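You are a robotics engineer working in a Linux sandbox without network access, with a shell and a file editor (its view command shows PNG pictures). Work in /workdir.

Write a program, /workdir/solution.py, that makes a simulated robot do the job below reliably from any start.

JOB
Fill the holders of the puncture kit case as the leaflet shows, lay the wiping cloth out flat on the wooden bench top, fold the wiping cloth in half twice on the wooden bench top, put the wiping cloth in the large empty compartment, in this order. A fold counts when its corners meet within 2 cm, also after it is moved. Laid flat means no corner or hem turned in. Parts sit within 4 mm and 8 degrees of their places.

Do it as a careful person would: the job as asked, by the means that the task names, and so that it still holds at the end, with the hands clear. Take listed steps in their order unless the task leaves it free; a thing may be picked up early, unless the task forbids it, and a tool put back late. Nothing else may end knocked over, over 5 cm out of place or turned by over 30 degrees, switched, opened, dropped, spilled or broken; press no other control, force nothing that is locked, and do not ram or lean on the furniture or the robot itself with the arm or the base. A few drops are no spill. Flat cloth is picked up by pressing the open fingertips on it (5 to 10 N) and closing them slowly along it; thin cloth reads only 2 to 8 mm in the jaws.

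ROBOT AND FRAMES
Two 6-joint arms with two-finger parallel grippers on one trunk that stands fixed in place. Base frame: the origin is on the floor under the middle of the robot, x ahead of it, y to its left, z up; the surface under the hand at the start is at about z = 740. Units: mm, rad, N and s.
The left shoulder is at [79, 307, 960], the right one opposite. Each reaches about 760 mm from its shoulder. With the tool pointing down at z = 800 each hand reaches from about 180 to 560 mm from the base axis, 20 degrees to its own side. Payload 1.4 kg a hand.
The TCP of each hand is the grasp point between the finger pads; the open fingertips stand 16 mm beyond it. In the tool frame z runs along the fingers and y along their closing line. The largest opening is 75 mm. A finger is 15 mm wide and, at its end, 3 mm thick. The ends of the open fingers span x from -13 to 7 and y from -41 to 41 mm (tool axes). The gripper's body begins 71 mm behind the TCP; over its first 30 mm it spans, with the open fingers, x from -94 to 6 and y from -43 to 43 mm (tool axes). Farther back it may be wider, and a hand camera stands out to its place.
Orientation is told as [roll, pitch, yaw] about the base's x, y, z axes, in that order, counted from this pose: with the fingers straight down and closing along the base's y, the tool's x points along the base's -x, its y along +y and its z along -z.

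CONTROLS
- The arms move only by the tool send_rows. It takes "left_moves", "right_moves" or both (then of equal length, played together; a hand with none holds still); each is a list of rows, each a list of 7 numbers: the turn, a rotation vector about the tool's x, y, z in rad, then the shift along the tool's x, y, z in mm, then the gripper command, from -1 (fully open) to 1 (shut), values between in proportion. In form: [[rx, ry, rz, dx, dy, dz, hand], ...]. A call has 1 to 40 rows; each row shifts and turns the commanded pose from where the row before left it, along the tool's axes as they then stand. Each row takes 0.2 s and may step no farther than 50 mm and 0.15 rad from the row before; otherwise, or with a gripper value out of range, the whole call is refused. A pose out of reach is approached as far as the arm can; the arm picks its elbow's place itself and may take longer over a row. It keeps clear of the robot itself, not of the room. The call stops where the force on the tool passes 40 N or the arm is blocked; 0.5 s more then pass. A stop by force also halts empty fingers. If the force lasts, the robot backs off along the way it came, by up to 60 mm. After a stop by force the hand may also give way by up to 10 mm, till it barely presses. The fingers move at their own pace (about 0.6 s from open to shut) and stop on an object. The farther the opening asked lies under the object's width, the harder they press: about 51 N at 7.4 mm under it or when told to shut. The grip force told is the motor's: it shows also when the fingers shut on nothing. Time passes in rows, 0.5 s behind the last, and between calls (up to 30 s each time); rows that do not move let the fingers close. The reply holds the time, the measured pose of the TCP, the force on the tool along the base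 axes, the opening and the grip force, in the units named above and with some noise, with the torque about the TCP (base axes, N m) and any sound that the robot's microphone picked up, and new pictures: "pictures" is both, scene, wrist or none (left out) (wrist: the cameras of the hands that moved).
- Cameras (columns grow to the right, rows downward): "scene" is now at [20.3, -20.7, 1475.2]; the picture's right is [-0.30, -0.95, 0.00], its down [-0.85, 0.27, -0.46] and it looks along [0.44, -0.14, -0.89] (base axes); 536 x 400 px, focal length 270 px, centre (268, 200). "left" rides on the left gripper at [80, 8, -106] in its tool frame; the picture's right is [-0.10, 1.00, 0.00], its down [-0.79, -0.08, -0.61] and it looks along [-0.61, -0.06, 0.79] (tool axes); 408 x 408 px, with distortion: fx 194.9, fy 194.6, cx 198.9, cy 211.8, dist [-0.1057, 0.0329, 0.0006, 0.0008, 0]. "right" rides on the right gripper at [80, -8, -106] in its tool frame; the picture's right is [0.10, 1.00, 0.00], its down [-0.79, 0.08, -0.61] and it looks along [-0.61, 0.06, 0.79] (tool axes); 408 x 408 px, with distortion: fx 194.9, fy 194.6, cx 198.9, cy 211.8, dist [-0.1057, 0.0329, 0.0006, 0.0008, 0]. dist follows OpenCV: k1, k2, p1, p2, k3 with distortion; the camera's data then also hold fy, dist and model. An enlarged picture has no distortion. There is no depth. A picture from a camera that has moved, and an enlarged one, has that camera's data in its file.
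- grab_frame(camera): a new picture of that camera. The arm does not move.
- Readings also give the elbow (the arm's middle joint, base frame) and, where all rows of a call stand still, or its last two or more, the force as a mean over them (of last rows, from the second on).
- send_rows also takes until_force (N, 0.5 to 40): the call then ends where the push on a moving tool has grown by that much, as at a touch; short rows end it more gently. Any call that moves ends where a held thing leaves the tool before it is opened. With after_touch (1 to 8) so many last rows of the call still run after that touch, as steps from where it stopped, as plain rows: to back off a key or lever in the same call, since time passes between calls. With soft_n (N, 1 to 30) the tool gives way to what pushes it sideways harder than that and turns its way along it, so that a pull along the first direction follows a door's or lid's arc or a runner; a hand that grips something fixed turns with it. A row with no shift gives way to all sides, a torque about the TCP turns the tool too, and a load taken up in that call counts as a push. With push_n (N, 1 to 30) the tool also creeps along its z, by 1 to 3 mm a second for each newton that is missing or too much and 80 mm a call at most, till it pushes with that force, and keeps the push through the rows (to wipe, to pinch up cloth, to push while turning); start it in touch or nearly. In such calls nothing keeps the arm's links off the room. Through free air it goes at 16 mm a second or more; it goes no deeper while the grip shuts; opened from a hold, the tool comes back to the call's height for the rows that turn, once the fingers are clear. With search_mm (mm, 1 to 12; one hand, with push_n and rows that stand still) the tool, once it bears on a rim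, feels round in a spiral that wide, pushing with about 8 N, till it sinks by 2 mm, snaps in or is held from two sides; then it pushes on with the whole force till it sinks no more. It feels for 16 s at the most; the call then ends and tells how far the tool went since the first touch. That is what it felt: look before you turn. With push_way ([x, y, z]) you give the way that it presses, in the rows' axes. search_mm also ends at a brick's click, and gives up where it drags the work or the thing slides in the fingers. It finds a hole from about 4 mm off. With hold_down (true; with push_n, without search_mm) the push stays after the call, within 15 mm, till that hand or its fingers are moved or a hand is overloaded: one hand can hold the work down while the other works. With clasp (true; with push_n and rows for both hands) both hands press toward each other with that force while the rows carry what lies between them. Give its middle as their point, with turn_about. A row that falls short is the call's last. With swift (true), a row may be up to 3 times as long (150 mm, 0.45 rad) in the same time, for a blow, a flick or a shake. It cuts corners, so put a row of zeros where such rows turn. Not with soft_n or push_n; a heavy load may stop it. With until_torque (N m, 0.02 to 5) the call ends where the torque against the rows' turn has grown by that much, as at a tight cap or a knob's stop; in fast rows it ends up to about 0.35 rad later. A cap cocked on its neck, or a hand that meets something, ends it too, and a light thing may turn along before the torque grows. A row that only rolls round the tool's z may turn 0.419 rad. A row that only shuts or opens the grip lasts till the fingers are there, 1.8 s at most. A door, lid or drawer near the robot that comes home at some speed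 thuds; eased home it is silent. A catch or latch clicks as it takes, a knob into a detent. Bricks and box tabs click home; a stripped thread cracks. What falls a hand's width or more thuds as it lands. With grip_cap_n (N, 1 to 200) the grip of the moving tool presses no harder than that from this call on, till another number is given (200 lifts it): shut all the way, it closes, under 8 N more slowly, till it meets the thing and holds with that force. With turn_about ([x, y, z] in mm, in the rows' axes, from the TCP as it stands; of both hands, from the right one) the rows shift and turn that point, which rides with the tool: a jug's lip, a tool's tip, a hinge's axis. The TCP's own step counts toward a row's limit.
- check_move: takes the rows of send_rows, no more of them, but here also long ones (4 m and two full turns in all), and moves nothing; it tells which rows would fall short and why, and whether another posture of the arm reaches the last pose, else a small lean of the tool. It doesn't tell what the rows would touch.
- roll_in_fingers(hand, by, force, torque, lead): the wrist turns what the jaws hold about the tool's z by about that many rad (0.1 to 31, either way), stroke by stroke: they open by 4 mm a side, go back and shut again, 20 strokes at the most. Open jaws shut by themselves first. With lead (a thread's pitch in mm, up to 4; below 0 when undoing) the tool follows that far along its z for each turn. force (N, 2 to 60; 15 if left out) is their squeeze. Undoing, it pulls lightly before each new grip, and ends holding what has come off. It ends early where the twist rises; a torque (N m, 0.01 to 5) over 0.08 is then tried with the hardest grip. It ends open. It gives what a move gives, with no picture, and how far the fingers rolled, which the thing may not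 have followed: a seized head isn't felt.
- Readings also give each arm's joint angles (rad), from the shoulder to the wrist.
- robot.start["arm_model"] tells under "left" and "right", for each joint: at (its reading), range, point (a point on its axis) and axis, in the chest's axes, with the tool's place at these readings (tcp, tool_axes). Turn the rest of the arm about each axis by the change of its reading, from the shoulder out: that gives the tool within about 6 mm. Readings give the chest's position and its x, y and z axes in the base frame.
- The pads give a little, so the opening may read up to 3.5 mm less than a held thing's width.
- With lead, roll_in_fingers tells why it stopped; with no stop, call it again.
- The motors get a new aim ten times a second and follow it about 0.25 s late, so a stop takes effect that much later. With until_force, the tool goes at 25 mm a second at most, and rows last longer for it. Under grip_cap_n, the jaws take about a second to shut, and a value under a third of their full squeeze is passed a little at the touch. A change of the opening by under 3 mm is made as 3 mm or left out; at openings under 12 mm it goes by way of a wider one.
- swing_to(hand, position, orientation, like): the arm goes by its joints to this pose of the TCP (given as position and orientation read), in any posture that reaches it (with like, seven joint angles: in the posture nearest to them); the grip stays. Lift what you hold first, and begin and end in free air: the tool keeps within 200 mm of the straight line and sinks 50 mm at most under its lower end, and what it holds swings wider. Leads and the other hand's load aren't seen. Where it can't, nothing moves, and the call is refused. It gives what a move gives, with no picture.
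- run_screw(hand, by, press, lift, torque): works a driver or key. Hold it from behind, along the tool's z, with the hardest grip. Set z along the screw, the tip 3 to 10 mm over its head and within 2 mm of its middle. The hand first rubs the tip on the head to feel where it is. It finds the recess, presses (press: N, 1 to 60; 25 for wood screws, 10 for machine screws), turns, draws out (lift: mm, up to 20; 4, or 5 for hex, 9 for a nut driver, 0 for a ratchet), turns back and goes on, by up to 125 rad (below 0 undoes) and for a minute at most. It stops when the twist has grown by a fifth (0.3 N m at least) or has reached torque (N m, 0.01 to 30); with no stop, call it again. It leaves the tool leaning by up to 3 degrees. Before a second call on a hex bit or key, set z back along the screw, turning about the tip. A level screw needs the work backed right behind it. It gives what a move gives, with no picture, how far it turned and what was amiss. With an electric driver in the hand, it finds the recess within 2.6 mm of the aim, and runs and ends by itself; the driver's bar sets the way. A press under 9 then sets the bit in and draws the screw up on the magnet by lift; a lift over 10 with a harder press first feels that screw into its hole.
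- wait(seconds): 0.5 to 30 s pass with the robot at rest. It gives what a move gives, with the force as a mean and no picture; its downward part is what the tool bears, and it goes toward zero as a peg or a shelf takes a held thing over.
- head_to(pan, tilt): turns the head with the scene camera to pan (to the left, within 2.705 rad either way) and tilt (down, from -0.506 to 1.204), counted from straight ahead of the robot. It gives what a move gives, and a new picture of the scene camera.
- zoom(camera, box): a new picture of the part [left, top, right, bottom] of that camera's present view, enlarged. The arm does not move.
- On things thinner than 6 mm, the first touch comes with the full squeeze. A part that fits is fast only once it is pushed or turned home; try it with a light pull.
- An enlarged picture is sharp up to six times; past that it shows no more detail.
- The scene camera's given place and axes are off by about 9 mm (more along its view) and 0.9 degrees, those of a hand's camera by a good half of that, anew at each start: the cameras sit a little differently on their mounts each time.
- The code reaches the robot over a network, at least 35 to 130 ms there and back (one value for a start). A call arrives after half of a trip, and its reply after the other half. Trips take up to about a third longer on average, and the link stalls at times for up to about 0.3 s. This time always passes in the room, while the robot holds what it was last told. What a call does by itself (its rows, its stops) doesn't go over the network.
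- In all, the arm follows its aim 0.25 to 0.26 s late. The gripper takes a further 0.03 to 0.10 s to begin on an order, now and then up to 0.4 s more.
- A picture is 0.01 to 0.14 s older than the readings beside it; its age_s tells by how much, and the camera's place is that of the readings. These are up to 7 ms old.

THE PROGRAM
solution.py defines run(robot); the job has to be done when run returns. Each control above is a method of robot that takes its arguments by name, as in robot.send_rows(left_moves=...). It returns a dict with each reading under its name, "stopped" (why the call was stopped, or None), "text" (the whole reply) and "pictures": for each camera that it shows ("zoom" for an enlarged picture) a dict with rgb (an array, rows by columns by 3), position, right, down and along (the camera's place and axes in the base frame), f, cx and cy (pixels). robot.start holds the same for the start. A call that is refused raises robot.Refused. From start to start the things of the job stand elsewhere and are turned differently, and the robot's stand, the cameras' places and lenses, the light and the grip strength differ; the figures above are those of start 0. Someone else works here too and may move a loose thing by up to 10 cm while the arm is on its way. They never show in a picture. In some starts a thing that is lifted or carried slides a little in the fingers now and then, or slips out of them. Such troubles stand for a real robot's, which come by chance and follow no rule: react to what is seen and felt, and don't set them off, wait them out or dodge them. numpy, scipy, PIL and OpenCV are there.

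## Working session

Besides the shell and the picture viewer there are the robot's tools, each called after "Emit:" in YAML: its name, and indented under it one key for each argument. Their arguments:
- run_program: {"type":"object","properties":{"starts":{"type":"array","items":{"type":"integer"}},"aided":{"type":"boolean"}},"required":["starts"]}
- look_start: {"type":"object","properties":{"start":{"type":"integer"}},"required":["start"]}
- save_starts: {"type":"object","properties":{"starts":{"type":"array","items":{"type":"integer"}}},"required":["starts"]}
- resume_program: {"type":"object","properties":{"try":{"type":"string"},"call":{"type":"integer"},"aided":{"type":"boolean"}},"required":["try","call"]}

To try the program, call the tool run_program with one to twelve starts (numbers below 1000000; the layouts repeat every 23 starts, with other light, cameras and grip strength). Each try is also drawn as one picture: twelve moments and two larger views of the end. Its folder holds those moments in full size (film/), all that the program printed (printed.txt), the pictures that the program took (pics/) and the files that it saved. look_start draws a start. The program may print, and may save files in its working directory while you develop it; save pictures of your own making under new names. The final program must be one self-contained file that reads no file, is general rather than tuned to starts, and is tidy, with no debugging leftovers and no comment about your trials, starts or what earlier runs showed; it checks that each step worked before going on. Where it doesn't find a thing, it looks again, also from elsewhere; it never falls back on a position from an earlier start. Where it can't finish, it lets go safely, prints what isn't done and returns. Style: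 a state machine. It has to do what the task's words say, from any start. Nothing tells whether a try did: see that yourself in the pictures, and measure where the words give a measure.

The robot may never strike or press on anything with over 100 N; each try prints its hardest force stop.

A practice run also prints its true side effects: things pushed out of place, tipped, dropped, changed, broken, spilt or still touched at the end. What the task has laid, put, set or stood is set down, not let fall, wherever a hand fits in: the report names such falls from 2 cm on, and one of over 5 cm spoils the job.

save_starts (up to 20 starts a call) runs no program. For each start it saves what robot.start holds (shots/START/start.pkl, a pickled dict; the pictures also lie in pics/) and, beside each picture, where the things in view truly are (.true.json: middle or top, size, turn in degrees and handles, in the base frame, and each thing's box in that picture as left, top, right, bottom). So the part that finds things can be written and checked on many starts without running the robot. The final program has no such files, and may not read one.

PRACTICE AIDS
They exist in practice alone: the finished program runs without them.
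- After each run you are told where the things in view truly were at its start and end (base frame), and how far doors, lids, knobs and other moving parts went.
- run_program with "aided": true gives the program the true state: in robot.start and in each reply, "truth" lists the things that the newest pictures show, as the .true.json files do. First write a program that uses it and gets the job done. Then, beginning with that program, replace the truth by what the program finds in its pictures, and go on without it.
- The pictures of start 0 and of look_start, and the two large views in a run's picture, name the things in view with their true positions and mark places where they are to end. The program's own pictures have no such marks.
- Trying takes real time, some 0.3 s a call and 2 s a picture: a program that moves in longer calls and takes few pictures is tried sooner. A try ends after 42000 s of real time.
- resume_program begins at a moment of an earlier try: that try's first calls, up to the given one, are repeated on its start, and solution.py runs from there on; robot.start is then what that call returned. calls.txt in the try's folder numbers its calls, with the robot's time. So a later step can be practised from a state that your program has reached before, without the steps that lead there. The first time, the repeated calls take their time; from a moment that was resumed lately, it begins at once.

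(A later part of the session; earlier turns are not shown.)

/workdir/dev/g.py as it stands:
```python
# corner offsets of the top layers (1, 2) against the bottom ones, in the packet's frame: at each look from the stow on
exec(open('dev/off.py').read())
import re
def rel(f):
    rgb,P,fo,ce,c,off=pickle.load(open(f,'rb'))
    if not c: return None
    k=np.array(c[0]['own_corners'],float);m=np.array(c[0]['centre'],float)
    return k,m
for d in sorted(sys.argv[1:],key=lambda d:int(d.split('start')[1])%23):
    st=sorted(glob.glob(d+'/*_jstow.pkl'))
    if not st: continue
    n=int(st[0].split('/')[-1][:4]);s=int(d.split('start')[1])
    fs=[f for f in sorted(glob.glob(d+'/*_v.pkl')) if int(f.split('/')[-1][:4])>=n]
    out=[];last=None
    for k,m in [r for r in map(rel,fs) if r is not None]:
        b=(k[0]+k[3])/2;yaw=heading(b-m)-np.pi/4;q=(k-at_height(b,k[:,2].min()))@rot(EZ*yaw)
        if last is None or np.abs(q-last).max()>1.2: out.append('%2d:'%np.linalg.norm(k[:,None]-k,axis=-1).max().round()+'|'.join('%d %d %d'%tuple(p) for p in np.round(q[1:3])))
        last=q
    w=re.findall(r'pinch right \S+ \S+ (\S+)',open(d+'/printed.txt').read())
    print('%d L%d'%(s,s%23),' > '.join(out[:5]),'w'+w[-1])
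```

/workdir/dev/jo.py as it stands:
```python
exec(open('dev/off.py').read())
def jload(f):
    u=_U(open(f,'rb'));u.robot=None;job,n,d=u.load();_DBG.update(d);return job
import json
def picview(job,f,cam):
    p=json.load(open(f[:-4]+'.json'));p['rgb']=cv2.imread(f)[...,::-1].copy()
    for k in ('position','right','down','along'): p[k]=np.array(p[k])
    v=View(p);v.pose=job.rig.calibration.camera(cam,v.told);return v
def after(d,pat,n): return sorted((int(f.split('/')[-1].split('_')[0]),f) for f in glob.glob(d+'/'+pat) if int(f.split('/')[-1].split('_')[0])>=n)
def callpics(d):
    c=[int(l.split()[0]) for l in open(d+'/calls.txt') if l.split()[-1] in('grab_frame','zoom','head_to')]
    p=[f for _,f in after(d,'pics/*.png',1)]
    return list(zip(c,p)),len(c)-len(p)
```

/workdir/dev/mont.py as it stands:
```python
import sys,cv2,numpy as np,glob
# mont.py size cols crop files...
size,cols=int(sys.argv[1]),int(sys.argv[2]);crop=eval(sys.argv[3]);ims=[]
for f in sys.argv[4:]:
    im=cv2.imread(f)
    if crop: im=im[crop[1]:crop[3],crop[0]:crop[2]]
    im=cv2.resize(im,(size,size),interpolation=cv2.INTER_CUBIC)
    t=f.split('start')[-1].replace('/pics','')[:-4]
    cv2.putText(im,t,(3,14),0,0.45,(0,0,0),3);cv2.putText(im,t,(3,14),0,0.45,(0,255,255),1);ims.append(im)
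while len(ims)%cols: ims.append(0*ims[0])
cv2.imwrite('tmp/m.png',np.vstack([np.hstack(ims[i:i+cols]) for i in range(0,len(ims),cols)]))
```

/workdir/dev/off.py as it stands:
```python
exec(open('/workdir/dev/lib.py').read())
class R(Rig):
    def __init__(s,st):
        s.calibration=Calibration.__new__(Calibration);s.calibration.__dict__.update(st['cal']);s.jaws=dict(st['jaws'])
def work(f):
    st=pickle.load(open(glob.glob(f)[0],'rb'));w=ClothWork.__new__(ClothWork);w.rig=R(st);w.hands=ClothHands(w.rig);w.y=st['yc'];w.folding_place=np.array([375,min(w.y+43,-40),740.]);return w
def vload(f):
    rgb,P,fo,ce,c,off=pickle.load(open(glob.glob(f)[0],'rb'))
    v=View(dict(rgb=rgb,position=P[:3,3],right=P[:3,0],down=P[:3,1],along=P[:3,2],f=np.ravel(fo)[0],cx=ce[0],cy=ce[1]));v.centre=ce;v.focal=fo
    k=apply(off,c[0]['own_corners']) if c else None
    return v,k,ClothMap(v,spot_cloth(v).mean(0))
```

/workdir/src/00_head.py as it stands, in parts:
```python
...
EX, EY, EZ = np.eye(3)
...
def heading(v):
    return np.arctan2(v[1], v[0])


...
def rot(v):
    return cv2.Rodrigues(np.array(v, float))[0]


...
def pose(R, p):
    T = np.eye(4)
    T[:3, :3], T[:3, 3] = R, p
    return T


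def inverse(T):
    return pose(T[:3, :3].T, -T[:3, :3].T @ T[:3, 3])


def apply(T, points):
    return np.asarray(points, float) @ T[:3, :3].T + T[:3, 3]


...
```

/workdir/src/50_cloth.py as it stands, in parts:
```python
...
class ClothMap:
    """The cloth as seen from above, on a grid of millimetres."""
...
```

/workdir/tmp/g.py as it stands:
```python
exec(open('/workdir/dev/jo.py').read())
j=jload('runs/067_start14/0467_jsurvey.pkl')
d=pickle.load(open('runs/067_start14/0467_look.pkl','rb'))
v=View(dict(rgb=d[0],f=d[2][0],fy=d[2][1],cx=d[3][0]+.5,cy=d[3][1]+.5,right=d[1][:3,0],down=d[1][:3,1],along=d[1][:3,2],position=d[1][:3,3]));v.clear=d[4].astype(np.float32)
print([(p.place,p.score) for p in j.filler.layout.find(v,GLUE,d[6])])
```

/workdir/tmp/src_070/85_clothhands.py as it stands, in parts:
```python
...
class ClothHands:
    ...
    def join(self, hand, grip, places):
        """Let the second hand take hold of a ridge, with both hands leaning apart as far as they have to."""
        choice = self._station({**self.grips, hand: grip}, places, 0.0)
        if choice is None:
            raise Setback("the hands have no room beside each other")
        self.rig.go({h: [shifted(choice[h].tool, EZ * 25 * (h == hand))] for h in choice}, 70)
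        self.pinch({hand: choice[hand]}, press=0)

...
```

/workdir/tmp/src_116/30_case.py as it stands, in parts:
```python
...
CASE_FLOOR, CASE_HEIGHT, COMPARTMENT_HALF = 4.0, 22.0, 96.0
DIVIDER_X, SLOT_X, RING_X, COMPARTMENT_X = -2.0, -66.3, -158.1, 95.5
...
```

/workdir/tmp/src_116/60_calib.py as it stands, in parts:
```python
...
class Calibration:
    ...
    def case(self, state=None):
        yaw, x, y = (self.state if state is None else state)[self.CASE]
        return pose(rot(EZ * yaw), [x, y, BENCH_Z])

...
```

Emit:
run_program:
  starts: [150,152,153,156,157,159,161,162,163,168,170,172]
  aided: true

```text
start 150: the program ran to its end; ended at 293 s after 219 calls; force stops 0; side effects: none; picture: runs/123_start150/film.png
truly, at the start (base frame, mm): puncture kit case middle [449.0, -153.0, 751.0], turned -73.0 degrees; tyre lever middle [380.0, 193.0, 755.0], turned -90.0 degrees; tyre lever middle [380.0, 103.0, 755.0], turned -90.0 degrees; gas cartridge middle [380.0, 147.0, 760.0], turned -90.0 degrees; gas cartridge middle [380.0, 57.0, 760.0], turned -90.0 degrees; patch tin middle [250.0, 64.0, 760.0], turned -90.0 degrees; spoke key middle [250.0, 134.0, 757.0], turned -90.0 degrees; glue bottle middle [257.0, 246.0, 753.0], turned 180.0 degrees; wiping cloth middle [610.0, 206.0, 755.0], its own corners [[632.0, 230.0, 741.0], [674.0, 159.0, 741.0], [527.0, 148.0, 743.0], [554.0, 328.0, 741.0]], 30% lying open; wooden bench top top [590.0, -300.0, 740.0], turned -90.0 degrees; large empty compartment top [541.0, -125.0, 744.0], turned -73.0 degrees; puncture parts board middle [320.0, 125.0, 746.0], turned -90.0 degrees
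truly, at the end (base frame, mm): puncture kit case middle [410.0, -556.0, 751.0], turned -73.0 degrees; tyre lever middle [380.0, 193.0, 755.0], turned -90.0 degrees; tyre lever middle [380.0, 103.0, 755.0], turned -90.0 degrees; gas cartridge middle [380.0, 147.0, 760.0], turned -90.0 degrees; gas cartridge middle [380.0, 57.0, 760.0], turned -90.0 degrees; patch tin middle [250.0, 64.0, 760.0], turned -90.0 degrees; spoke key middle [250.0, 134.0, 757.0], turned -90.0 degrees; glue bottle middle [257.0, 246.0, 753.0], turned 180.0 degrees; wiping cloth middle [505.0, -528.0, 748.0], its own corners [[541.0, -445.0, 746.0], [531.0, -448.0, 756.0], [537.0, -441.0, 761.0], [543.0, -447.0, 745.0]], 26% lying open; wooden bench top top [590.0, -300.0, 740.0], turned -90.0 degrees; large empty compartment top [501.0, -528.0, 744.0], turned -73.0 degrees; puncture parts board middle [320.0, 125.0, 746.0], turned -90.0 degrees

start 152: the program ran to its end; ended at 312 s after 236 calls; force stops 0; side effects: none; picture: runs/123_start152/film.png
truly, at the start (base frame, mm): puncture kit case middle [474.0, -106.0, 751.0], turned -79.0 degrees; tyre lever middle [464.0, 243.0, 755.0], turned -94.0 degrees; tyre lever middle [458.0, 154.0, 755.0], turned -94.0 degrees; gas cartridge middle [427.0, 200.0, 760.0], turned 79.0 degrees; gas cartridge middle [455.0, 108.0, 760.0], turned -94.0 degrees; patch tin middle [362.0, 126.0, 760.0], turned 83.0 degrees; spoke key middle [330.0, 193.0, 757.0], turned -94.0 degrees; glue bottle middle [318.0, 270.0, 775.0], turned 12.0 degrees; wiping cloth middle [653.0, 198.0, 759.0], its own corners [[687.0, 237.0, 744.0], [715.0, 177.0, 741.0], [569.0, 144.0, 741.0], [565.0, 292.0, 741.0]], 27% lying open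; wooden bench top top [640.0, -250.0, 740.0], turned -90.0 degrees; large empty compartment top [568.0, -87.0, 744.0], turned -79.0 degrees; puncture parts board middle [399.0, 179.0, 746.0], turned -94.0 degrees
truly, at the end (base frame, mm): puncture kit case middle [393.0, -498.0, 751.0], turned -78.0 degrees; tyre lever middle [464.0, 243.0, 755.0], turned -94.0 degrees; tyre lever middle [458.0, 154.0, 755.0], turned -94.0 degrees; gas cartridge middle [427.0, 200.0, 760.0], turned 79.0 degrees; gas cartridge middle [455.0, 108.0, 760.0], turned -94.0 degrees; patch tin middle [362.0, 126.0, 760.0], turned 83.0 degrees; spoke key middle [330.0, 193.0, 757.0], turned -94.0 degrees; glue bottle middle [318.0, 270.0, 775.0], turned 12.0 degrees; wiping cloth middle [474.0, -472.0, 748.0], its own corners [[503.0, -390.0, 747.0], [491.0, -388.0, 758.0], [497.0, -383.0, 761.0], [504.0, -391.0, 745.0]], 27% lying open; wooden bench top top [640.0, -250.0, 740.0], turned -90.0 degrees; large empty compartment top [487.0, -477.0, 744.0], turned -78.0 degrees; puncture parts board middle [399.0, 179.0, 746.0], turned -94.0 degrees

start 153: the program ran to its end; ended at 311 s after 232 calls; force stops 0; side effects: none; picture: runs/123_start153/film.png
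truly, at the start (base frame, mm): puncture kit case middle [509.0, -108.0, 751.0], turned -105.0 degrees; tyre lever middle [374.0, 264.0, 755.0], turned 142.0 degrees; tyre lever middle [443.0, 142.0, 755.0], turned -92.0 degrees; gas cartridge middle [387.0, 181.0, 760.0], turned -98.0 degrees; gas cartridge middle [442.0, 96.0, 760.0], turned -92.0 degrees; patch tin middle [312.0, 108.0, 760.0], turned -92.0 degrees; spoke key middle [303.0, 165.0, 757.0], turned 83.0 degrees; glue bottle middle [297.0, 261.0, 775.0], turned 48.0 degrees; wiping cloth middle [696.0, 203.0, 757.0], its own corners [[736.0, 236.0, 745.0], [761.0, 156.0, 741.0], [597.0, 145.0, 743.0], [656.0, 317.0, 742.0]], 29% lying open; wooden bench top top [640.0, -250.0, 740.0], turned -90.0 degrees; large empty compartment top [602.0, -132.0, 744.0], turned -105.0 degrees; puncture parts board middle [384.0, 166.0, 746.0], turned -92.0 degrees
truly, at the end (base frame, mm): puncture kit case middle [399.0, -519.0, 751.0], turned -104.0 degrees; tyre lever middle [374.0, 264.0, 755.0], turned 142.0 degrees; tyre lever middle [443.0, 142.0, 755.0], turned -92.0 degrees; gas cartridge middle [387.0, 180.0, 760.0], turned -98.0 degrees; gas cartridge middle [442.0, 96.0, 760.0], turned -92.0 degrees; patch tin middle [312.0, 108.0, 760.0], turned -92.0 degrees; spoke key middle [303.0, 165.0, 757.0], turned 83.0 degrees; glue bottle middle [297.0, 261.0, 775.0], turned 48.0 degrees; wiping cloth middle [491.0, -530.0, 748.0], its own corners [[557.0, -471.0, 746.0], [548.0, -461.0, 754.0], [555.0, -460.0, 758.0], [558.0, -473.0, 745.0]], 26% lying open; wooden bench top top [640.0, -250.0, 740.0], turned -90.0 degrees; large empty compartment top [492.0, -543.0, 744.0], turned -104.0 degrees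; puncture parts board middle [384.0, 166.0, 746.0], turned -92.0 degrees

start 156: the program ran to its end; ended at 298 s after 210 calls; force stops 0; side effects: none; picture: runs/123_start156/film.png
truly, at the start (base frame, mm): puncture kit case middle [446.0, -235.0, 751.0], turned 96.0 degrees; tyre lever middle [417.0, 121.0, 751.0], turned -80.0 degrees; tyre lever middle [401.0, -4.0, 755.0], turned -90.0 degrees; gas cartridge middle [401.0, 40.0, 760.0], turned -90.0 degrees; gas cartridge middle [416.0, -50.0, 760.0], turned -89.0 degrees; patch tin middle [280.0, -66.0, 760.0], turned 153.0 degrees; spoke key middle [314.0, 18.0, 757.0], turned -87.0 degrees; glue bottle middle [291.0, 154.0, 753.0], turned 1.0 degrees; wiping cloth middle [609.0, 126.0, 755.0], its own corners [[681.0, 136.0, 741.0], [662.0, 65.0, 741.0], [499.0, 109.0, 743.0], [626.0, 236.0, 727.0]], 30% lying open; large empty compartment top [350.0, -246.0, 744.0], turned 96.0 degrees; torch middle [439.0, 594.0, 970.0], turned 1.0 degrees; puncture parts board middle [341.0, 18.0, 746.0], turned -90.0 degrees
truly, at the end (base frame, mm): puncture kit case middle [408.0, -639.0, 751.0], turned 97.0 degrees; tyre lever middle [417.0, 121.0, 751.0], turned -80.0 degrees; tyre lever middle [401.0, -4.0, 755.0], turned -90.0 degrees; gas cartridge middle [401.0, 40.0, 760.0], turned -90.0 degrees; gas cartridge middle [416.0, -50.0, 760.0], turned -89.0 degrees; patch tin middle [280.0, -66.0, 760.0], turned 153.0 degrees; spoke key middle [314.0, 18.0, 757.0], turned -87.0 degrees; wiping cloth middle [331.0, -653.0, 748.0], its own corners [[382.0, -578.0, 747.0], [384.0, -578.0, 753.0], [386.0, -578.0, 755.0], [391.0, -584.0, 745.0]], 26% lying open; wooden bench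 top top [590.0, -400.0, 740.0], turned -90.0 degrees; large empty compartment top [313.0, -652.0, 744.0], turned 97.0 degrees

start 157: the program ran to its end; ended at 291 s after 209 calls; force stops 0; side effects: none; picture: runs/123_start157/film.png
truly, at the start (base frame, mm): puncture kit case middle [405.0, -140.0, 751.0], turned -102.0 degrees; tyre lever middle [398.0, 185.0, 755.0], turned -89.0 degrees; tyre lever middle [399.0, 95.0, 755.0], turned -89.0 degrees; gas cartridge middle [398.0, 139.0, 760.0], turned -89.0 degrees; gas cartridge middle [399.0, 49.0, 760.0], turned -89.0 degrees; patch tin middle [279.0, 52.0, 760.0], turned 15.0 degrees; spoke key middle [268.0, 125.0, 757.0], turned -89.0 degrees; glue bottle middle [298.0, 195.0, 775.0], turned -83.0 degrees; wiping cloth middle [598.0, 155.0, 759.0], its own corners [[633.0, 175.0, 741.0], [656.0, 104.0, 741.0], [521.0, 88.0, 744.0], [564.0, 282.0, 741.0]], 30% lying open; wooden bench top top [590.0, -300.0, 740.0], turned -90.0 degrees; large empty compartment top [499.0, -160.0, 744.0], turned -102.0 degrees; torch middle [439.0, 694.0, 970.0], turned 1.0 degrees; puncture parts board middle [339.0, 117.0, 746.0], turned -89.0 degrees
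truly, at the end (base frame, mm): puncture kit case middle [402.0, -561.0, 751.0], turned -102.0 degrees; tyre lever middle [398.0, 185.0, 755.0], turned -89.0 degrees; tyre lever middle [399.0, 95.0, 755.0], turned -89.0 degrees; gas cartridge middle [398.0, 139.0, 760.0], turned -89.0 degrees; gas cartridge middle [399.0, 49.0, 760.0], turned -89.0 degrees; patch tin middle [279.0, 52.0, 760.0], turned 15.0 degrees; spoke key middle [268.0, 125.0, 757.0], turned -89.0 degrees; glue bottle middle [298.0, 195.0, 775.0], turned -83.0 degrees; wiping cloth middle [487.0, -576.0, 748.0], its own corners [[543.0, -514.0, 747.0], [542.0, -504.0, 755.0], [552.0, -502.0, 758.0], [545.0, -512.0, 745.0]], 27% lying open; wooden bench top top [590.0, -300.0, 740.0], turned -90.0 degrees; large empty compartment top [495.0, -582.0, 744.0], turned -102.0 degrees; puncture parts board middle [339.0, 117.0, 746.0], turned -89.0 degrees

start 159: the program ran to its end; ended at 255 s after 195 calls; force stops 0; side effects: none; picture: runs/123_start159/film.png
truly, at the start (base frame, mm): puncture kit case middle [356.0, -215.0, 751.0], turned -87.0 degrees; tyre lever middle [309.0, 179.0, 754.0], turned 17.0 degrees; tyre lever middle [309.0, 54.0, 755.0], turned -95.0 degrees; gas cartridge middle [313.0, 97.0, 760.0], turned -95.0 degrees; gas cartridge middle [338.0, 3.0, 760.0], turned -101.0 degrees; patch tin middle [177.0, 26.0, 760.0], turned -95.0 degrees; spoke key middle [198.0, 103.0, 757.0], turned 41.0 degrees; glue bottle middle [225.0, 152.0, 775.0], turned -173.0 degrees; wiping cloth middle [576.0, 206.0, 759.0], its own corners [[622.0, 229.0, 741.0], [639.0, 157.0, 741.0], [488.0, 156.0, 744.0], [541.0, 276.0, 692.0]], 26% lying open; wooden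 bench top top [540.0, -350.0, 740.0], turned -90.0 degrees; large empty compartment top [452.0, -210.0, 744.0], turned -87.0 degrees; puncture parts board middle [251.0, 80.0, 746.0], turned -95.0 degrees
truly, at the end (base frame, mm): puncture kit case middle [399.0, -587.0, 751.0], turned -89.0 degrees; tyre lever middle [309.0, 179.0, 754.0], turned 17.0 degrees; tyre lever middle [309.0, 54.0, 755.0], turned -95.0 degrees; gas cartridge middle [313.0, 97.0, 760.0], turned -95.0 degrees; gas cartridge middle [338.0, 3.0, 760.0], turned -101.0 degrees; patch tin middle [177.0, 26.0, 760.0], turned -95.0 degrees; spoke key middle [198.0, 103.0, 757.0], turned 41.0 degrees; glue bottle middle [225.0, 152.0, 775.0], turned -173.0 degrees; wiping cloth middle [507.0, -589.0, 748.0], its own corners [[562.0, -515.0, 747.0], [549.0, -517.0, 757.0], [556.0, -512.0, 761.0], [564.0, -517.0, 745.0]], 26% lying open; wooden bench top top [540.0, -350.0, 740.0], turned -90.0 degrees; large empty compartment top [495.0, -585.0, 744.0], turned -89.0 degrees

start 161: the program ran to its end; ended at 262 s after 189 calls; force stops 0; side effects: none; picture: runs/123_start161/film.png
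truly, at the start (base frame, mm): puncture kit case middle [422.0, -237.0, 751.0], turned -80.0 degrees; tyre lever middle [430.0, 115.0, 754.0], turned -154.0 degrees; tyre lever middle [375.0, 1.0, 755.0], turned -99.0 degrees; gas cartridge middle [381.0, 44.0, 760.0], turned -99.0 degrees; gas cartridge middle [368.0, -45.0, 760.0], turned -99.0 degrees; patch tin middle [240.0, -18.0, 760.0], turned -99.0 degrees; spoke key middle [251.0, 51.0, 757.0], turned -99.0 degrees; glue bottle middle [305.0, 110.0, 775.0], turned -87.0 degrees; wiping cloth middle [620.0, 58.0, 755.0], its own corners [[685.0, 81.0, 741.0], [686.0, 8.0, 741.0], [523.0, 1.0, 743.0], [595.0, 186.0, 741.0]], 31% lying open; large empty compartment top [516.0, -221.0, 744.0], turned -80.0 degrees; torch middle [439.0, 594.0, 970.0], turned 1.0 degrees; puncture parts board middle [319.0, 31.0, 746.0], turned -99.0 degrees
truly, at the end (base frame, mm): puncture kit case middle [414.0, -655.0, 751.0], turned -79.0 degrees; tyre lever middle [430.0, 115.0, 754.0], turned -154.0 degrees; tyre lever middle [375.0, 1.0, 755.0], turned -99.0 degrees; gas cartridge middle [381.0, 44.0, 760.0], turned -99.0 degrees; gas cartridge middle [368.0, -45.0, 760.0], turned -99.0 degrees; patch tin middle [240.0, -18.0, 760.0], turned -99.0 degrees; spoke key middle [251.0, 51.0, 757.0], turned -99.0 degrees; glue bottle middle [305.0, 110.0, 775.0], turned -87.0 degrees; wiping cloth middle [510.0, -640.0, 748.0], its own corners [[545.0, -556.0, 747.0], [537.0, -550.0, 752.0], [538.0, -554.0, 752.0], [546.0, -557.0, 745.0]], 27% lying open; wooden bench top top [590.0, -400.0, 740.0], turned -90.0 degrees; large empty compartment top [508.0, -636.0, 744.0], turned -79.0 degrees

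start 162: the program ran to its end; ended at 302 s after 217 calls; force stops 0; side effects: none; picture: runs/123_start162/film.png
truly, at the start (base frame, mm): puncture kit case middle [389.0, -122.0, 751.0], turned 118.0 degrees; tyre lever middle [337.0, 268.0, 755.0], turned -74.0 degrees; tyre lever middle [330.0, 153.0, 755.0], turned -90.0 degrees; gas cartridge middle [330.0, 197.0, 760.0], turned -90.0 degrees; gas cartridge middle [330.0, 107.0, 760.0], turned -90.0 degrees; patch tin middle [200.0, 114.0, 760.0], turned -90.0 degrees; spoke key middle [200.0, 184.0, 757.0], turned -90.0 degrees; glue bottle middle [225.0, 242.0, 775.0], turned -52.0 degrees; wiping cloth middle [610.0, 237.0, 761.0], its own corners [[646.0, 266.0, 741.0], [678.0, 196.0, 741.0], [530.0, 184.0, 741.0], [574.0, 355.0, 741.0]], 32% lying open; wooden bench top top [540.0, -250.0, 740.0], turned -90.0 degrees; large empty compartment top [304.0, -167.0, 744.0], turned 118.0 degrees; puncture parts board middle [270.0, 175.0, 746.0], turned -90.0 degrees
truly, at the end (base frame, mm): puncture kit case middle [402.0, -540.0, 751.0], turned 119.0 degrees; tyre lever middle [330.0, 153.0, 755.0], turned -90.0 degrees; gas cartridge middle [330.0, 197.0, 760.0], turned -90.0 degrees; gas cartridge middle [330.0, 107.0, 760.0], turned -90.0 degrees; patch tin middle [200.0, 114.0, 760.0], turned -90.0 degrees; wiping cloth middle [311.0, -581.0, 748.0], its own corners [[323.0, -492.0, 746.0], [304.0, -490.0, 754.0], [312.0, -492.0, 759.0], [325.0, -493.0, 745.0]], 28% lying open; wooden bench top top [540.0, -250.0, 740.0], turned -90.0 degrees; large empty compartment top [318.0, -587.0, 744.0], turned 119.0 degrees; puncture parts board middle [270.0, 175.0,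 746.0], turned -90.0 degrees

start 163: the program ran to its end; ended at 307 s after 210 calls; force stops 0; side effects: none; picture: runs/123_start163/film.png
truly, at the start (base frame, mm): puncture kit case middle [339.0, -52.0, 751.0], turned -91.0 degrees; tyre lever middle [395.0, 105.0, 755.0], turned -90.0 degrees; tyre lever middle [330.0, 153.0, 755.0], turned -90.0 degrees; gas cartridge middle [330.0, 197.0, 760.0], turned -90.0 degrees; gas cartridge middle [284.0, 100.0, 760.0], turned -61.0 degrees; patch tin middle [349.0, 258.0, 760.0], turned -45.0 degrees; spoke key middle [248.0, 238.0, 757.0], turned 10.0 degrees; glue bottle middle [182.0, 129.0, 775.0], turned -170.0 degrees; wiping cloth middle [555.0, 296.0, 757.0], its own corners [[578.0, 324.0, 744.0], [626.0, 273.0, 741.0], [494.0, 244.0, 741.0], [462.0, 387.0, 739.0]], 27% lying open; wooden bench top top [540.0, -250.0, 740.0], turned -90.0 degrees; large empty compartment top [435.0, -54.0, 744.0], turned -91.0 degrees; puncture parts board middle [270.0, 175.0, 746.0], turned -90.0 degrees
truly, at the end (base frame, mm): puncture kit case middle [404.0, -472.0, 751.0], turned -91.0 degrees; tyre lever middle [395.0, 105.0, 755.0], turned -90.0 degrees; tyre lever middle [330.0, 153.0, 755.0], turned -90.0 degrees; gas cartridge middle [330.0, 197.0, 760.0], turned -90.0 degrees; gas cartridge middle [284.0, 100.0, 760.0], turned -61.0 degrees; patch tin middle [349.0, 258.0, 760.0], turned -45.0 degrees; spoke key middle [248.0, 238.0, 757.0], turned 10.0 degrees; glue bottle middle [182.0, 129.0, 775.0], turned -170.0 degrees; wiping cloth middle [494.0, -473.0, 748.0], its own corners [[547.0, -404.0, 747.0], [534.0, -391.0, 753.0], [539.0, -394.0, 759.0], [548.0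, -404.0, 745.0]], 27% lying open; wooden bench top top [540.0, -250.0, 740.0], turned -90.0 degrees; large empty compartment top [500.0, -474.0, 744.0], turned -91.0 degrees; puncture parts board middle [270.0, 175.0, 746.0], turned -90.0 degrees

start 168: the program ran to its end; ended at 257 s after 199 calls; force stops 0; side effects: none; picture: runs/123_start168/film.png
truly, at the start (base frame, mm): puncture kit case middle [450.0, -86.0, 751.0], turned -94.0 degrees; tyre lever middle [369.0, 239.0, 755.0], turned -90.0 degrees; tyre lever middle [370.0, 149.0, 755.0], turned -90.0 degrees; gas cartridge middle [370.0, 193.0, 760.0], turned -90.0 degrees; gas cartridge middle [370.0, 103.0, 760.0], turned -90.0 degrees; patch tin middle [240.0, 110.0, 760.0], turned -90.0 degrees; spoke key middle [240.0, 180.0, 757.0], turned -90.0 degrees; glue bottle middle [265.0, 233.0, 775.0], turned 167.0 degrees; wiping cloth middle [622.0, 235.0, 752.0], its own corners [[654.0, 244.0, 743.0], [671.0, 186.0, 741.0], [503.0, 199.0, 743.0], [598.0, 364.0, 742.0]], 33% lying open; wooden bench top top [590.0, -250.0, 740.0], turned -90.0 degrees; large empty compartment top [546.0, -92.0, 744.0], turned -94.0 degrees; puncture parts board middle [310.0, 171.0, 746.0], turned -90.0 degrees
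truly, at the end (base frame, mm): puncture kit case middle [403.0, -487.0, 751.0], turned -94.0 degrees; tyre lever middle [369.0, 239.0, 755.0], turned -90.0 degrees; tyre lever middle [370.0, 149.0, 755.0], turned -90.0 degrees; gas cartridge middle [370.0, 193.0, 760.0], turned -90.0 degrees; gas cartridge middle [370.0, 103.0, 760.0], turned -90.0 degrees; patch tin middle [240.0, 110.0, 760.0], turned -90.0 degrees; spoke key middle [240.0, 180.0, 757.0], turned -90.0 degrees; glue bottle middle [265.0, 233.0, 775.0], turned 167.0 degrees; wiping cloth middle [500.0, -498.0, 748.0], its own corners [[563.0, -433.0, 746.0], [564.0, -431.0, 752.0], [565.0, -432.0, 754.0], [564.0, -437.0, 745.0]], 27% lying open; wooden bench top top [590.0, -250.0, 740.0], turned -90.0 degrees; large empty compartment top [498.0, -493.0, 744.0], turned -94.0 degrees; puncture parts board middle [310.0, 171.0, 746.0], turned -90.0 degrees

start 170: the program ran to its end; ended at 274 s after 200 calls; force stops 0; side effects: none; picture: runs/123_start170/film.png
truly, at the start (base frame, mm): puncture kit case middle [404.0, -262.0, 751.0], turned -75.0 degrees; tyre lever middle [338.0, 110.0, 755.0], turned -113.0 degrees; tyre lever middle [380.0, 3.0, 755.0], turned -90.0 degrees; gas cartridge middle [520.0, 53.0, 751.0], turned -37.0 degrees; gas cartridge middle [355.0, -43.0, 760.0], turned 90.0 degrees; patch tin middle [266.0, -28.0, 760.0], turned -91.0 degrees; spoke key middle [451.0, -41.0, 755.0], turned -16.0 degrees; glue bottle middle [238.0, 167.0, 753.0], turned 0.0 degrees; wiping cloth middle [643.0, 116.0, 757.0], its own corners [[665.0, 154.0, 741.0], [726.0, 106.0, 741.0], [583.0, 24.0, 742.0], [556.0, 221.0, 741.0]], 31% lying open;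 wooden bench top top [590.0, -400.0, 740.0], turned -90.0 degrees; large empty compartment top [497.0, -237.0, 744.0], turned -75.0 degrees; torch middle [439.0, 594.0, 970.0], turned 1.0 degrees; puncture parts board middle [320.0, 25.0, 746.0], turned -90.0 degrees
truly, at the end (base frame, mm): puncture kit case middle [409.0, -654.0, 751.0], turned -72.0 degrees; tyre lever middle [338.0, 110.0, 755.0], turned -113.0 degrees; tyre lever middle [380.0, 3.0, 755.0], turned -90.0 degrees; gas cartridge middle [473.0, 87.0, 751.0], turned -36.0 degrees; gas cartridge middle [355.0, -43.0, 760.0], turned 90.0 degrees; patch tin middle [266.0, -28.0, 760.0], turned -91.0 degrees; spoke key middle [451.0, -41.0, 755.0], turned -16.0 degrees; glue bottle middle [238.0, 167.0, 753.0], turned 0.0 degrees; wiping cloth middle [522.0, -627.0, 748.0], its own corners [[579.0, -556.0, 752.0], [562.0, -540.0, 745.0], [559.0, -540.0, 746.0], [580.0, -560.0, 750.0]], 28% lying open; wooden bench top top [590.0, -400.0, 740.0], turned -90.0 degrees; large empty compartment top [501.0, -625.0, 744.0], turned -72.0 degrees

start 172: the program ran to its end; ended at 294 s after 221 calls; force stops 0; side effects: none; picture: runs/123_start172/film.png
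truly, at the start (base frame, mm): puncture kit case middle [453.0, -28.0, 751.0], turned -99.0 degrees; tyre lever middle [367.0, 325.0, 754.0], turned -34.0 degrees; tyre lever middle [385.0, 202.0, 755.0], turned -93.0 degrees; gas cartridge middle [387.0, 245.0, 760.0], turned -93.0 degrees; gas cartridge middle [383.0, 155.0, 760.0], turned -93.0 degrees; patch tin middle [268.0, 177.0, 760.0], turned 42.0 degrees; spoke key middle [289.0, 240.0, 757.0], turned 93.0 degrees; glue bottle middle [291.0, 293.0, 775.0], turned -9.0 degrees; wiping cloth middle [601.0, 311.0, 757.0], its own corners [[632.0, 347.0, 745.0], [666.0, 295.0, 741.0], [518.0, 282.0, 741.0], [532.0, 416.0, 741.0]], 28% lying open; wooden bench top top [590.0, -200.0, 740.0], turned -90.0 degrees; large empty compartment top [547.0, -44.0, 744.0], turned -99.0 degrees; puncture parts board middle [326.0, 226.0, 746.0], turned -93.0 degrees
truly, at the end (base frame, mm): puncture kit case middle [405.0, -434.0, 751.0], turned -99.0 degrees; tyre lever middle [367.0, 325.0, 754.0], turned -34.0 degrees; tyre lever middle [385.0, 202.0, 755.0], turned -93.0 degrees; gas cartridge middle [387.0, 245.0, 760.0], turned -93.0 degrees; gas cartridge middle [383.0, 155.0, 760.0], turned -93.0 degrees; patch tin middle [268.0, 177.0, 760.0], turned 42.0 degrees; spoke key middle [289.0, 240.0, 757.0], turned 93.0 degrees; glue bottle middle [291.0, 293.0, 775.0], turned -9.0 degrees; wiping cloth middle [492.0, -440.0, 748.0], its own corners [[555.0, -374.0, 747.0], [545.0, -376.0, 757.0], [553.0, -373.0, 760.0], [554.0, -377.0, 745.0]], 26% lying open; wooden bench top top [590.0, -200.0, 740.0], turned -90.0 degrees; large empty compartment top [500.0, -449.0, 744.0], turned -99.0 degrees; puncture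 parts board middle [326.0, 226.0, 746.0], turned -93.0 degrees
```

```bash
cd /workdir && python3 dev/g.py runs/123_*; for d in runs/123_*; do echo ${d: -3} $(grep -h "CLOTH tow\|CLOTH in\|SETB" $d/printed.txt | sed 's/^[^]]*] //; s/CLOTH //; s/ gap.*//' | tr '\n' ';'); done; python3 dev/mont.py 260 6 None runs/123_*/*_tow.jpg
```

```text
161 L0 14:0 10 5|4 10 8 > 13:-5 9 7|-6 5 7 w3.0
162 L1 24:-10 18 7|-3 16 10 > 23:-15 14 9|-9 8 14 w2.6
163 L2 19:-8 15 7|-1 15 12 > 21:-12 15 8|-7 11 14 w3.7
168 L7 16:3 8 5|6 11 7 > 10:0 4 7|1 3 9 w3.4
170 L9 13:5 8 4|9 4 5 > 17:3 5 13|5 2 16 > 29:-16 20 0|-19 20 1 w4.8
172 L11 14:-9 3 11|5 6 10 > 16:-10 0 12|-1 3 15 w5.3
150 L12 20:-11 5 9|2 13 13 > 18:-11 2 11|-3 6 16 w4.9
152 L14 22:-12 10 11|1 15 14 > 19:-10 8 13|-3 10 16 w3.2
153 L15 23:-10 9 10|2 15 13 > 19:-10 10 9|-3 12 13 w4.7
156 L18 15:0 5 7|5 7 10 > 13:-2 3 8|0 3 10 w5.7
157 L19 21:-8 9 10|6 13 13 > 19:-2 9 10|9 11 13 w5.5
159 L21 18:-11 4 11|2 10 14 > 19:-14 1 12|-6 5 16 w5.6
150 tow 12 tip -46 -55 13 mid 15 1 turn 3 top 31;in 81 2 2 0;
152 tow 12 tip -46 -55 14 mid -24 15 turn 14 top 29;in 94 -9 8 2;
153 tow 12 tip -44 -51 14 mid -7 14 turn 12 top 28;in 98 -4 14 2;
156 tow 12 tip -46 -54 14 mid 21 -3 turn -2 top 30;in 88 -16 5 0;
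157 tow 12 tip -44 -57 16 mid -3 9 turn 16 top 34;in 93 -6 4 0;
159 tow 12 tip -43 -54 16 mid 18 4 turn 4 top 32;in 96 11 -3 2;
161 tow 12 tip -44 -55 14 mid 8 3 turn 9 top 32;in 88 1 -3 0;
162 tow 12 tip -48 -56 12 mid -8 12 turn 12 top 41;in 94 8 -14 2;
163 tow 12 tip -45 -56 15 mid 2 1 turn 11 top 30;in 93 -9 2 2;
168 tow 12 tip -48 -57 13 mid 3 -2 turn 2 top 28;in 79 1 -2 0;
170 tow 12 tip -43 -53 13 mid 27 -9 turn -11 top 32;in 113 31 -16 0;in 97 20 -7 0;
172 tow 12 tip -46 -51 14 mid -2 8 turn 14 top 29;in 93 -8 11 2;
```

View /workdir/tmp/m.png

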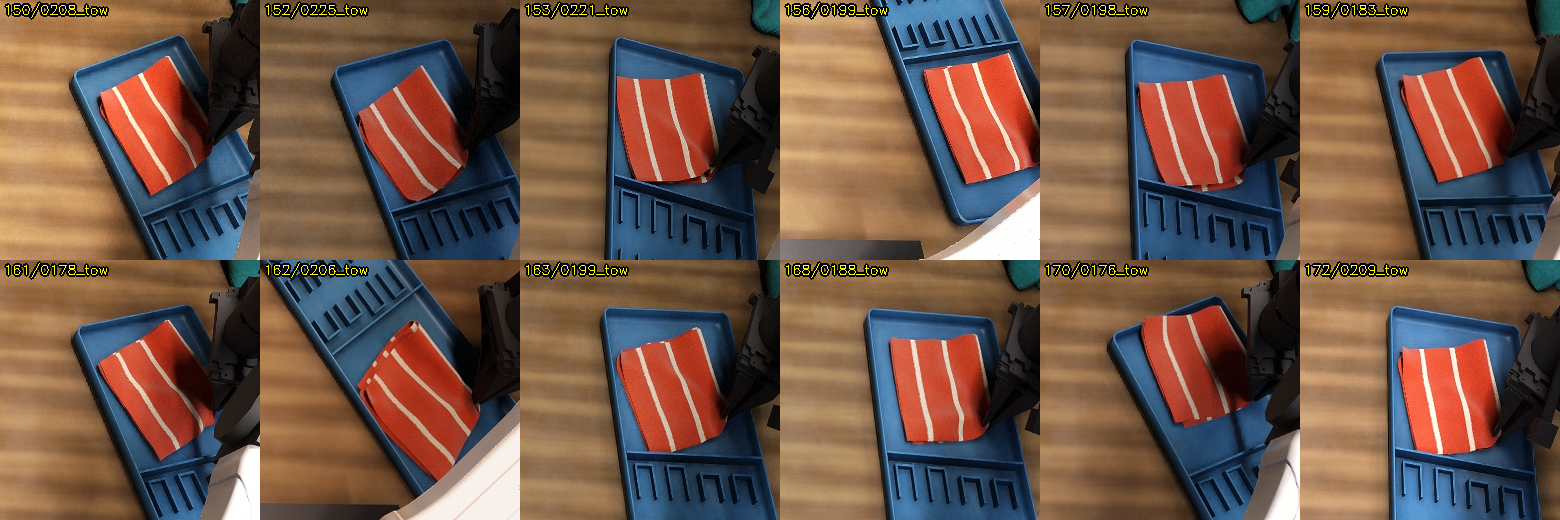

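```bash
cd /workdir && cat dev/jo.py | cut -c1-200; sed -n 1,75p src/50_cloth.py; grep -n -A14 "def zoom_on\|def zoom(" src/70_rig.py
```

```text
exec(open('dev/off.py').read())
def jload(f):
    u=_U(open(f,'rb'));u.robot=None;job,n,d=u.load();_DBG.update(d);return job
import json
def picview(job,f,cam):
    p=json.load(open(f[:-4]+'.json'));p['rgb']=cv2.imread(f)[...,::-1].copy()
    for k in ('position','right','down','along'): p[k]=np.array(p[k])
    v=View(p);v.pose=job.rig.calibration.camera(cam,v.told);return v
def after(d,pat,n): return sorted((int(f.split('/')[-1].split('_')[0]),f) for f in glob.glob(d+'/'+pat) if int(f.split('/')[-1].split('_')[0])>=n)
def callpics(d):
    c=[int(l.split()[0]) for l in open(d+'/calls.txt') if l.split()[-1] in('grab_frame','zoom','head_to')]
    p=[f for _,f in after(d,'pics/*.png',1)]
    return list(zip(c,p)),len(c)-len(p)


# ----------------------------------------------------------------------------- the cloth

CLOTH_SIDE = 276.0
# The right, far, left and near side after one fold and after two, and how far they may be off.
FOLDED_SIDES = (((134, 278, 141, 268), (17, 19, 14, 26)), ((145, 137, 144, 138), (16, 16, 16, 17)))


def cloth_mask(rgb, seen, pitch, least=0.19):
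    """The red cloth with its white stripes and its sheen, in a top view."""
    redness, warmth = hues(rgb)
    red = morph((redness > least + 0.8 * np.maximum(warmth, 0.1)) & seen, cv2.MORPH_OPEN, 1)
    if not red.any():
        return red
    red &= rgb[..., 0] > 0.3 * np.median(rgb[red, 0])
    sheen = (redness > 0.08 + 1.1 * np.abs(warmth)) & (rgb[..., 0] > 0.8 * np.median(rgb[red, 0]))
    glare = (redness > 0.06 + 0.9 * np.abs(warmth)) & (rgb[..., 0] > 240)
    red |= seen & (sheen & morph(red, cv2.MORPH_DILATE, 16 / pitch) | morph(glare, cv2.MORPH_OPEN, 2))
    return ndimage.binary_fill_holes(morph(red, cv2.MORPH_CLOSE, 9 / pitch))


def spot_cloth(view):
    """The points of the bench that the cloth covers in a wide view, or None."""
    pitch = 4.0
    grid = level_grid((500, -100), 720, pitch, BENCH_Z)
    pixels = view.project(grid)
    seen = view.shows(pixels) & (np.abs(grid[..., 0] - 500) < 400)
    mask = morph(cloth_mask(sample(view.rgb, pixels), seen, pitch, 0.09), cv2.MORPH_CLOSE, 16 / pitch)
    mask = largest(morph(mask, cv2.MORPH_OPEN, 24 / pitch))
    return grid[mask] if mask.sum() * pitch ** 2 > 6000 else None


class Hem:
    """The stretch of the cloth's outline from one corner to another, anticlockwise."""

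    def __init__(self, cloth, first, last):
        count = len(cloth.outline)
        self.points = cloth.outline[(first + np.arange((last - first) % count + 1)) % count]
        self.ends = self.points[[0, -1]]
        self.middle = self.ends.mean(0)
        self.length = np.linalg.norm(self.ends[1] - self.ends[0])
        self.along = unit(self.ends[1] - self.ends[0])
        self.outward = np.cross(self.along, EZ)
        self.sag = np.abs((self.points - self.middle) @ self.outward).max()
        self.corners, self.turns, self.cloth = (first, last), cloth.turns[[first, last]], cloth

    @cached_property
    def flaws(self):
        """About zero for a whole, straight hem between sharp corners."""
        return (abs(self.length - CLOTH_SIDE + 4) / 30 + self.sag / 20 + 6 * self.slant
                + np.maximum(1.35 - self.turns, 0).sum() * 1.5)

    @property
    def slant(self):
        """How far the stripes beside it are from running along or across it, as they do at a true hem."""
        points, grain = self.cloth.grain
        beside = (points - self.middle) @ self.outward > -55
        return abs(np.angle(grain[beside].sum() * np.exp(-4j * heading(self.along)))) / 4

    @property
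    def line(self):
        """The straight line through its middle stretch, as (a, b, c) with a x + b y + c = 0."""
        parts = np.array_split(self.points, 8)
        first, last = (at_height(np.concatenate(part).mean(0), 1) for part in (parts[1:4], parts[4:7]))
        return np.cross(first, last)

    def end_for(self, hand):
        """The corner on a hand's side, and how far the hem is askew there."""
        sense = 1 if self.along[1] * SIDE[hand] < 0 else -1
        points = self.points[::sense][:46]
        return points[0], wrap(heading(sense * (points[-1] - points[len(points) // 6])) - heading(self.along))


class ClothMap:
85:    def zoom(self, camera, box):
86-        picture = self.robot.zoom(camera=camera, box=[int(round(b)) for b in box])["pictures"]["zoom"]
87-        return self._view(camera, picture)
88-
89:    def zoom_on(self, points, margin, camera="scene"):
90-        """An enlarged picture of some points and so many mm around them."""
91-        view = copy(self.whole[camera])
92-        told = view.told if camera == "scene" else self.reading(camera) @ self.calibration.mounts[camera]
93-        view.pose = self.calibration.camera(camera, told)
94-        ring = circle(margin, 0, 8) @ view.pose[:3, :3].T
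95-        pixels = view.project(np.reshape(points, (-1, 1, 3)) + ring).reshape(-1, 2)
96-        low = np.clip(pixels.min(0), 0, view.size - 30)
97-        return self.zoom(camera, np.r_[low, np.clip(pixels.max(0), low + 30, view.size)])
98-
99-    # Moves
100-
101-    def _rows(self, hand, start, end, count):
102-        turn = rotvec(start[:3, :3].T @ end[:3, :3]) / count
103-        shift = start[:3, :3].T @ (end[:3, 3] - start[:3, 3]) / count
```

```bash
cd /workdir && sed -n 75,200p src/50_cloth.py; cat > tmp/ov.py <<'E'
exec(open('dev/jo.py').read())
for d in sys.argv[1:]:
    job=jload(sorted(glob.glob(d+'/*_jsettle.pkl'))[0]);n=int(sorted(glob.glob(d+'/*_tow.jpg'))[-1].split('/')[-1][:4])
    cp,dd=callpics(d);f=[p for c,p in cp if c<=n and 'zoom' in p][-1];v=picview(job,f,'scene');case=job.rig.calibration.case()
    fr=pose(rot(EZ*heading(case[:3,0]*np.sign(case[0,0]))),apply(case,[COMPARTMENT_X,0,CASE_FLOOR]))
    o=[]
    f2=[p for c,p in cp if c>n and 'right' in p][0]
    for w in (v,picview(job,f2,'right')):
        m=ClothMap(w,fr[:3,3],220,fr[2,3]+8);p=apply(inverse(fr),m.points);o.append('x %d %d y %d %d'%(p[:,0].min(),p[:,0].max(),p[:,1].min(),p[:,1].max()))
    print(d[-3:],' | '.join(o))
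E
python3 tmp/ov.py runs/123_*
```

```text
class ClothMap:
    """The cloth as seen from above, on a grid of millimetres."""

    def __init__(self, view, centre, half=300, z=BENCH_Z + 2):
        self.view = view
        self.grid = level_grid(np.round(centre[:2]), half, 1.0, z)
        pixels = view.project(self.grid)
        self.seen = view.shows(pixels)
        self.rgb = sample(view.smooth, pixels)
        self.red = cloth_mask(self.rgb, self.seen, 1.0)
        self.mask = largest(self.red)
        self.points = self.grid[self.mask]
        self.area = len(self.points)

    @cached_property
    def outline(self):
        """Points a millimetre apart, anticlockwise."""
        cells = cv2.findContours(self.mask.astype(np.uint8), cv2.RETR_EXTERNAL, cv2.CHAIN_APPROX_NONE)[0][0][:, 0]
        ring = ndimage.gaussian_filter1d(self.grid[cells[:, 1], cells[:, 0]], 1.5, axis=0, mode="wrap")
        run = np.r_[0, np.cumsum(np.linalg.norm(np.diff(ring, axis=0), axis=1))]
        return np.stack([np.interp(np.arange(run[-1]), run, ring[:, k]) for k in range(3)], 1)

    @cached_property
    def turns(self):
        ahead = np.roll(self.outline, -22, axis=0) - self.outline
        return wrap(heading(ahead.T) - heading(np.roll(ahead, 22, axis=0).T))

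    @cached_property
    def corners(self):
        """Places along the outline where it turns sharply."""
        highest = ndimage.maximum_filter1d(self.turns, 51, mode="wrap")
        return np.nonzero((self.turns == highest) & (self.turns > 0.5))[0]

    @cached_property
    def depth(self):
        """How far each cell lies inside the outline; negative outside."""
        return ndimage.distance_transform_edt(self.mask) - ndimage.distance_transform_edt(~self.mask)

    @cached_property
    def grain(self):
        """Points inside the cloth, and the edges of its stripes there as complex numbers of four times their angle."""
        inside = self.depth > 6
        slopes = np.gradient(ndimage.gaussian_filter(self.rgb[..., 1] / (self.rgb[..., 0] + 1), 1.5))
        slope = (slopes[0] + 1j * slopes[1])[inside]
        return self.grid[inside], np.abs(slope) ** 2 * np.exp(4j * np.angle(slope))

    def _at(self, field, points):
        return sample(field.astype(np.float32), (points - self.grid[0, 0])[..., 1::-1])

    def depth_at(self, points):
        return self._at(self.depth, points)

    def halfway(self, point, way):
        """The middle of a line across the flat cloth. The length that it lacks lies in waves, told by their sheen."""
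        line = point + np.outer(np.arange(-180, 180), way)
        line = line[self.depth_at(line) > 0]
        redness = self._at(ndimage.gaussian_filter(hues(self.rgb)[0], 2), line)
        waves = ((redness / np.median(redness) - 1) ** 2 + 1e-4) * (self.depth_at(line) > 6)
        run = np.cumsum(1 + max(CLOTH_SIDE - len(line), 0) * waves / waves.sum())
        return line[np.searchsorted(run, run[-1] / 2)]

    def hold_near(self, point, outward, depth, around=16):
        """The nearest place for a fingertip that has so much cloth ahead of it and some on all sides."""
        near = self.points[np.linalg.norm(self.points - point, axis=1) < depth + around + 32]
        lack = np.maximum(around - self.depth_at(near), 0) + np.maximum(-self.depth_at(near + outward * depth), 0)
        return near[(np.linalg.norm(near - point, axis=1) + 5 * lack).argmin()]

    def hems(self):
        return [Hem(self, first, last) for first in self.corners for last in self.corners if first != last]

    @cached_property
    def sides(self):
        """The four sides of a roughly rectangular outline."""
        yaw = np.radians(cv2.minAreaRect(self.outline[:, :2].astype(np.float32))[2])
        tips = [(self.outline @ (rot(EZ * (yaw + np.pi * (0.25 + k / 2))) @ EX)).argmax() for k in range(5)]
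        return [Hem(self, first, last) for first, last in zip(tips, tips[1:])]

    def side_facing(self, direction):
        return max(self.sides, key=lambda side: side.outward @ direction)

    @property
    def unevenness(self):
        """Under one where the cloth lies flat with no corner or hem turned in."""
        return max((1 - self.area / CLOTH_SIDE ** 2) / 0.045,
                   *((CLOTH_SIDE - side.length) / 18 for side in self.sides),
                   *(side.sag / 9 for side in self.sides),
                   *((1.5 - side.turns[0]) / 0.42 for side in self.sides))

    @cached_property
    def box(self):
        """Where the lines of the sides meet: near right, far right, far left and near left."""
        first = self.sides.index(self.side_facing(-EX))
        lines = [side.line for side in (self.sides * 3)[first:first + 5]]
        return np.array([at_height(point / point[2], self.grid[0, 0, 2]) for point in map(np.cross, lines, lines[1:])])

    @property
    def folds(self):
        """How often it is neatly folded in half, judged by its outline: once, twice, or else 0."""
        lengths = np.linalg.norm(self.box - np.roll(self.box, -1, 0), axis=1)
        once, twice = (np.abs((lengths - size) / leeway).max() for size, leeway in FOLDED_SIDES)
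        trace("CLOTH", "sides %d %d %d %d" % tuple(lengths))
        ragged = abs(cv2.contourArea(self.box[:, :2].astype(np.float32)) / self.area - 1) > 0.06
        return 0 if ragged else 1 if once < 1 else 2 if twice < 1 else 0

    def shift_in(self, view, point, radius):
        """How far a point appears shifted in another view, judged by the outline around it; None if that is gone."""
        local = ClothMap(view, point, radius + 15, self.grid[0, 0, 2])
        edge = (local.red ^ morph(local.red, cv2.MORPH_ERODE, 1)) & ndimage.binary_erosion(local.seen, iterations=6)
        edge = local.grid[edge & (np.linalg.norm(local.grid - point, axis=-1) < radius)]
        if len(edge) < 20:
            return None
        edge = edge[::len(edge) // 200 + 1]
        shifts = level_grid((0, 0), 20, 2.0, 0.0).reshape(-1, 3)
        misses = np.minimum(np.abs(self.depth_at(edge[None] - shifts[:, None]) - 1), 5.0).mean(1)
        fit = np.r_[shifts[(misses + 0.05 * np.linalg.norm(shifts, axis=1)).argmin(), :2], 0, 0]
        modes = np.array(np.broadcast_arrays(EX, EY, np.cross(EZ, edge - point), edge - point))
        prior = np.diag(np.array([5, 5, 0.02, 0.03]) ** -2.0) * len(edge) / 4
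        for _ in range(8):
            moved = edge - np.tensordot(fit, modes, 1)
            errors = self.depth_at(moved) - 1
            inward = sum(np.outer(self.depth_at(moved + 6 * e) - self.depth_at(moved - 6 * e), e) / 12
                         for e in (EX, EY))
            slopes, weights = (modes * inward).sum(-1), 1 / (1 + (errors / 2) ** 2)
            fit += np.linalg.solve(slopes * weights @ slopes.T + prior, slopes * weights @ errors - prior @ fit)
        trace("shift_in", fit * [1, 1, 57, 100], np.median(np.abs(errors)))
        return at_height(fit, 0) if np.median(np.abs(errors)) < 2.5 + 250 / radius else None
150 x -74 82 y -65 80 | x -74 82 y -67 75
152 x -88 77 y -53 94 | x -93 75 y -73 93
153 x -88 84 y -49 98 | x -92 83 y -67 99
156 x -58 86 y -80 70 | x -55 93 y -76 65
157 x -88 81 y -58 94 | x -92 80 y -78 91
159 x -73 96 y -73 80 | x -72 96 y -76 74
161 x -87 84 y -68 84 | x -84 89 y -83 78
162 x -90 70 y -61 90 | x -91 76 y -62 95
163 x -87 83 y -57 94 | x -93 74 y -74 84
168 x -79 79 y -69 71 | x -76 80 y -69 69
170 x -45 109 y -98 69 | x -47 113 y -93 67
172 x -94 73 y -52 93 | x -79 91 y -55 93
```

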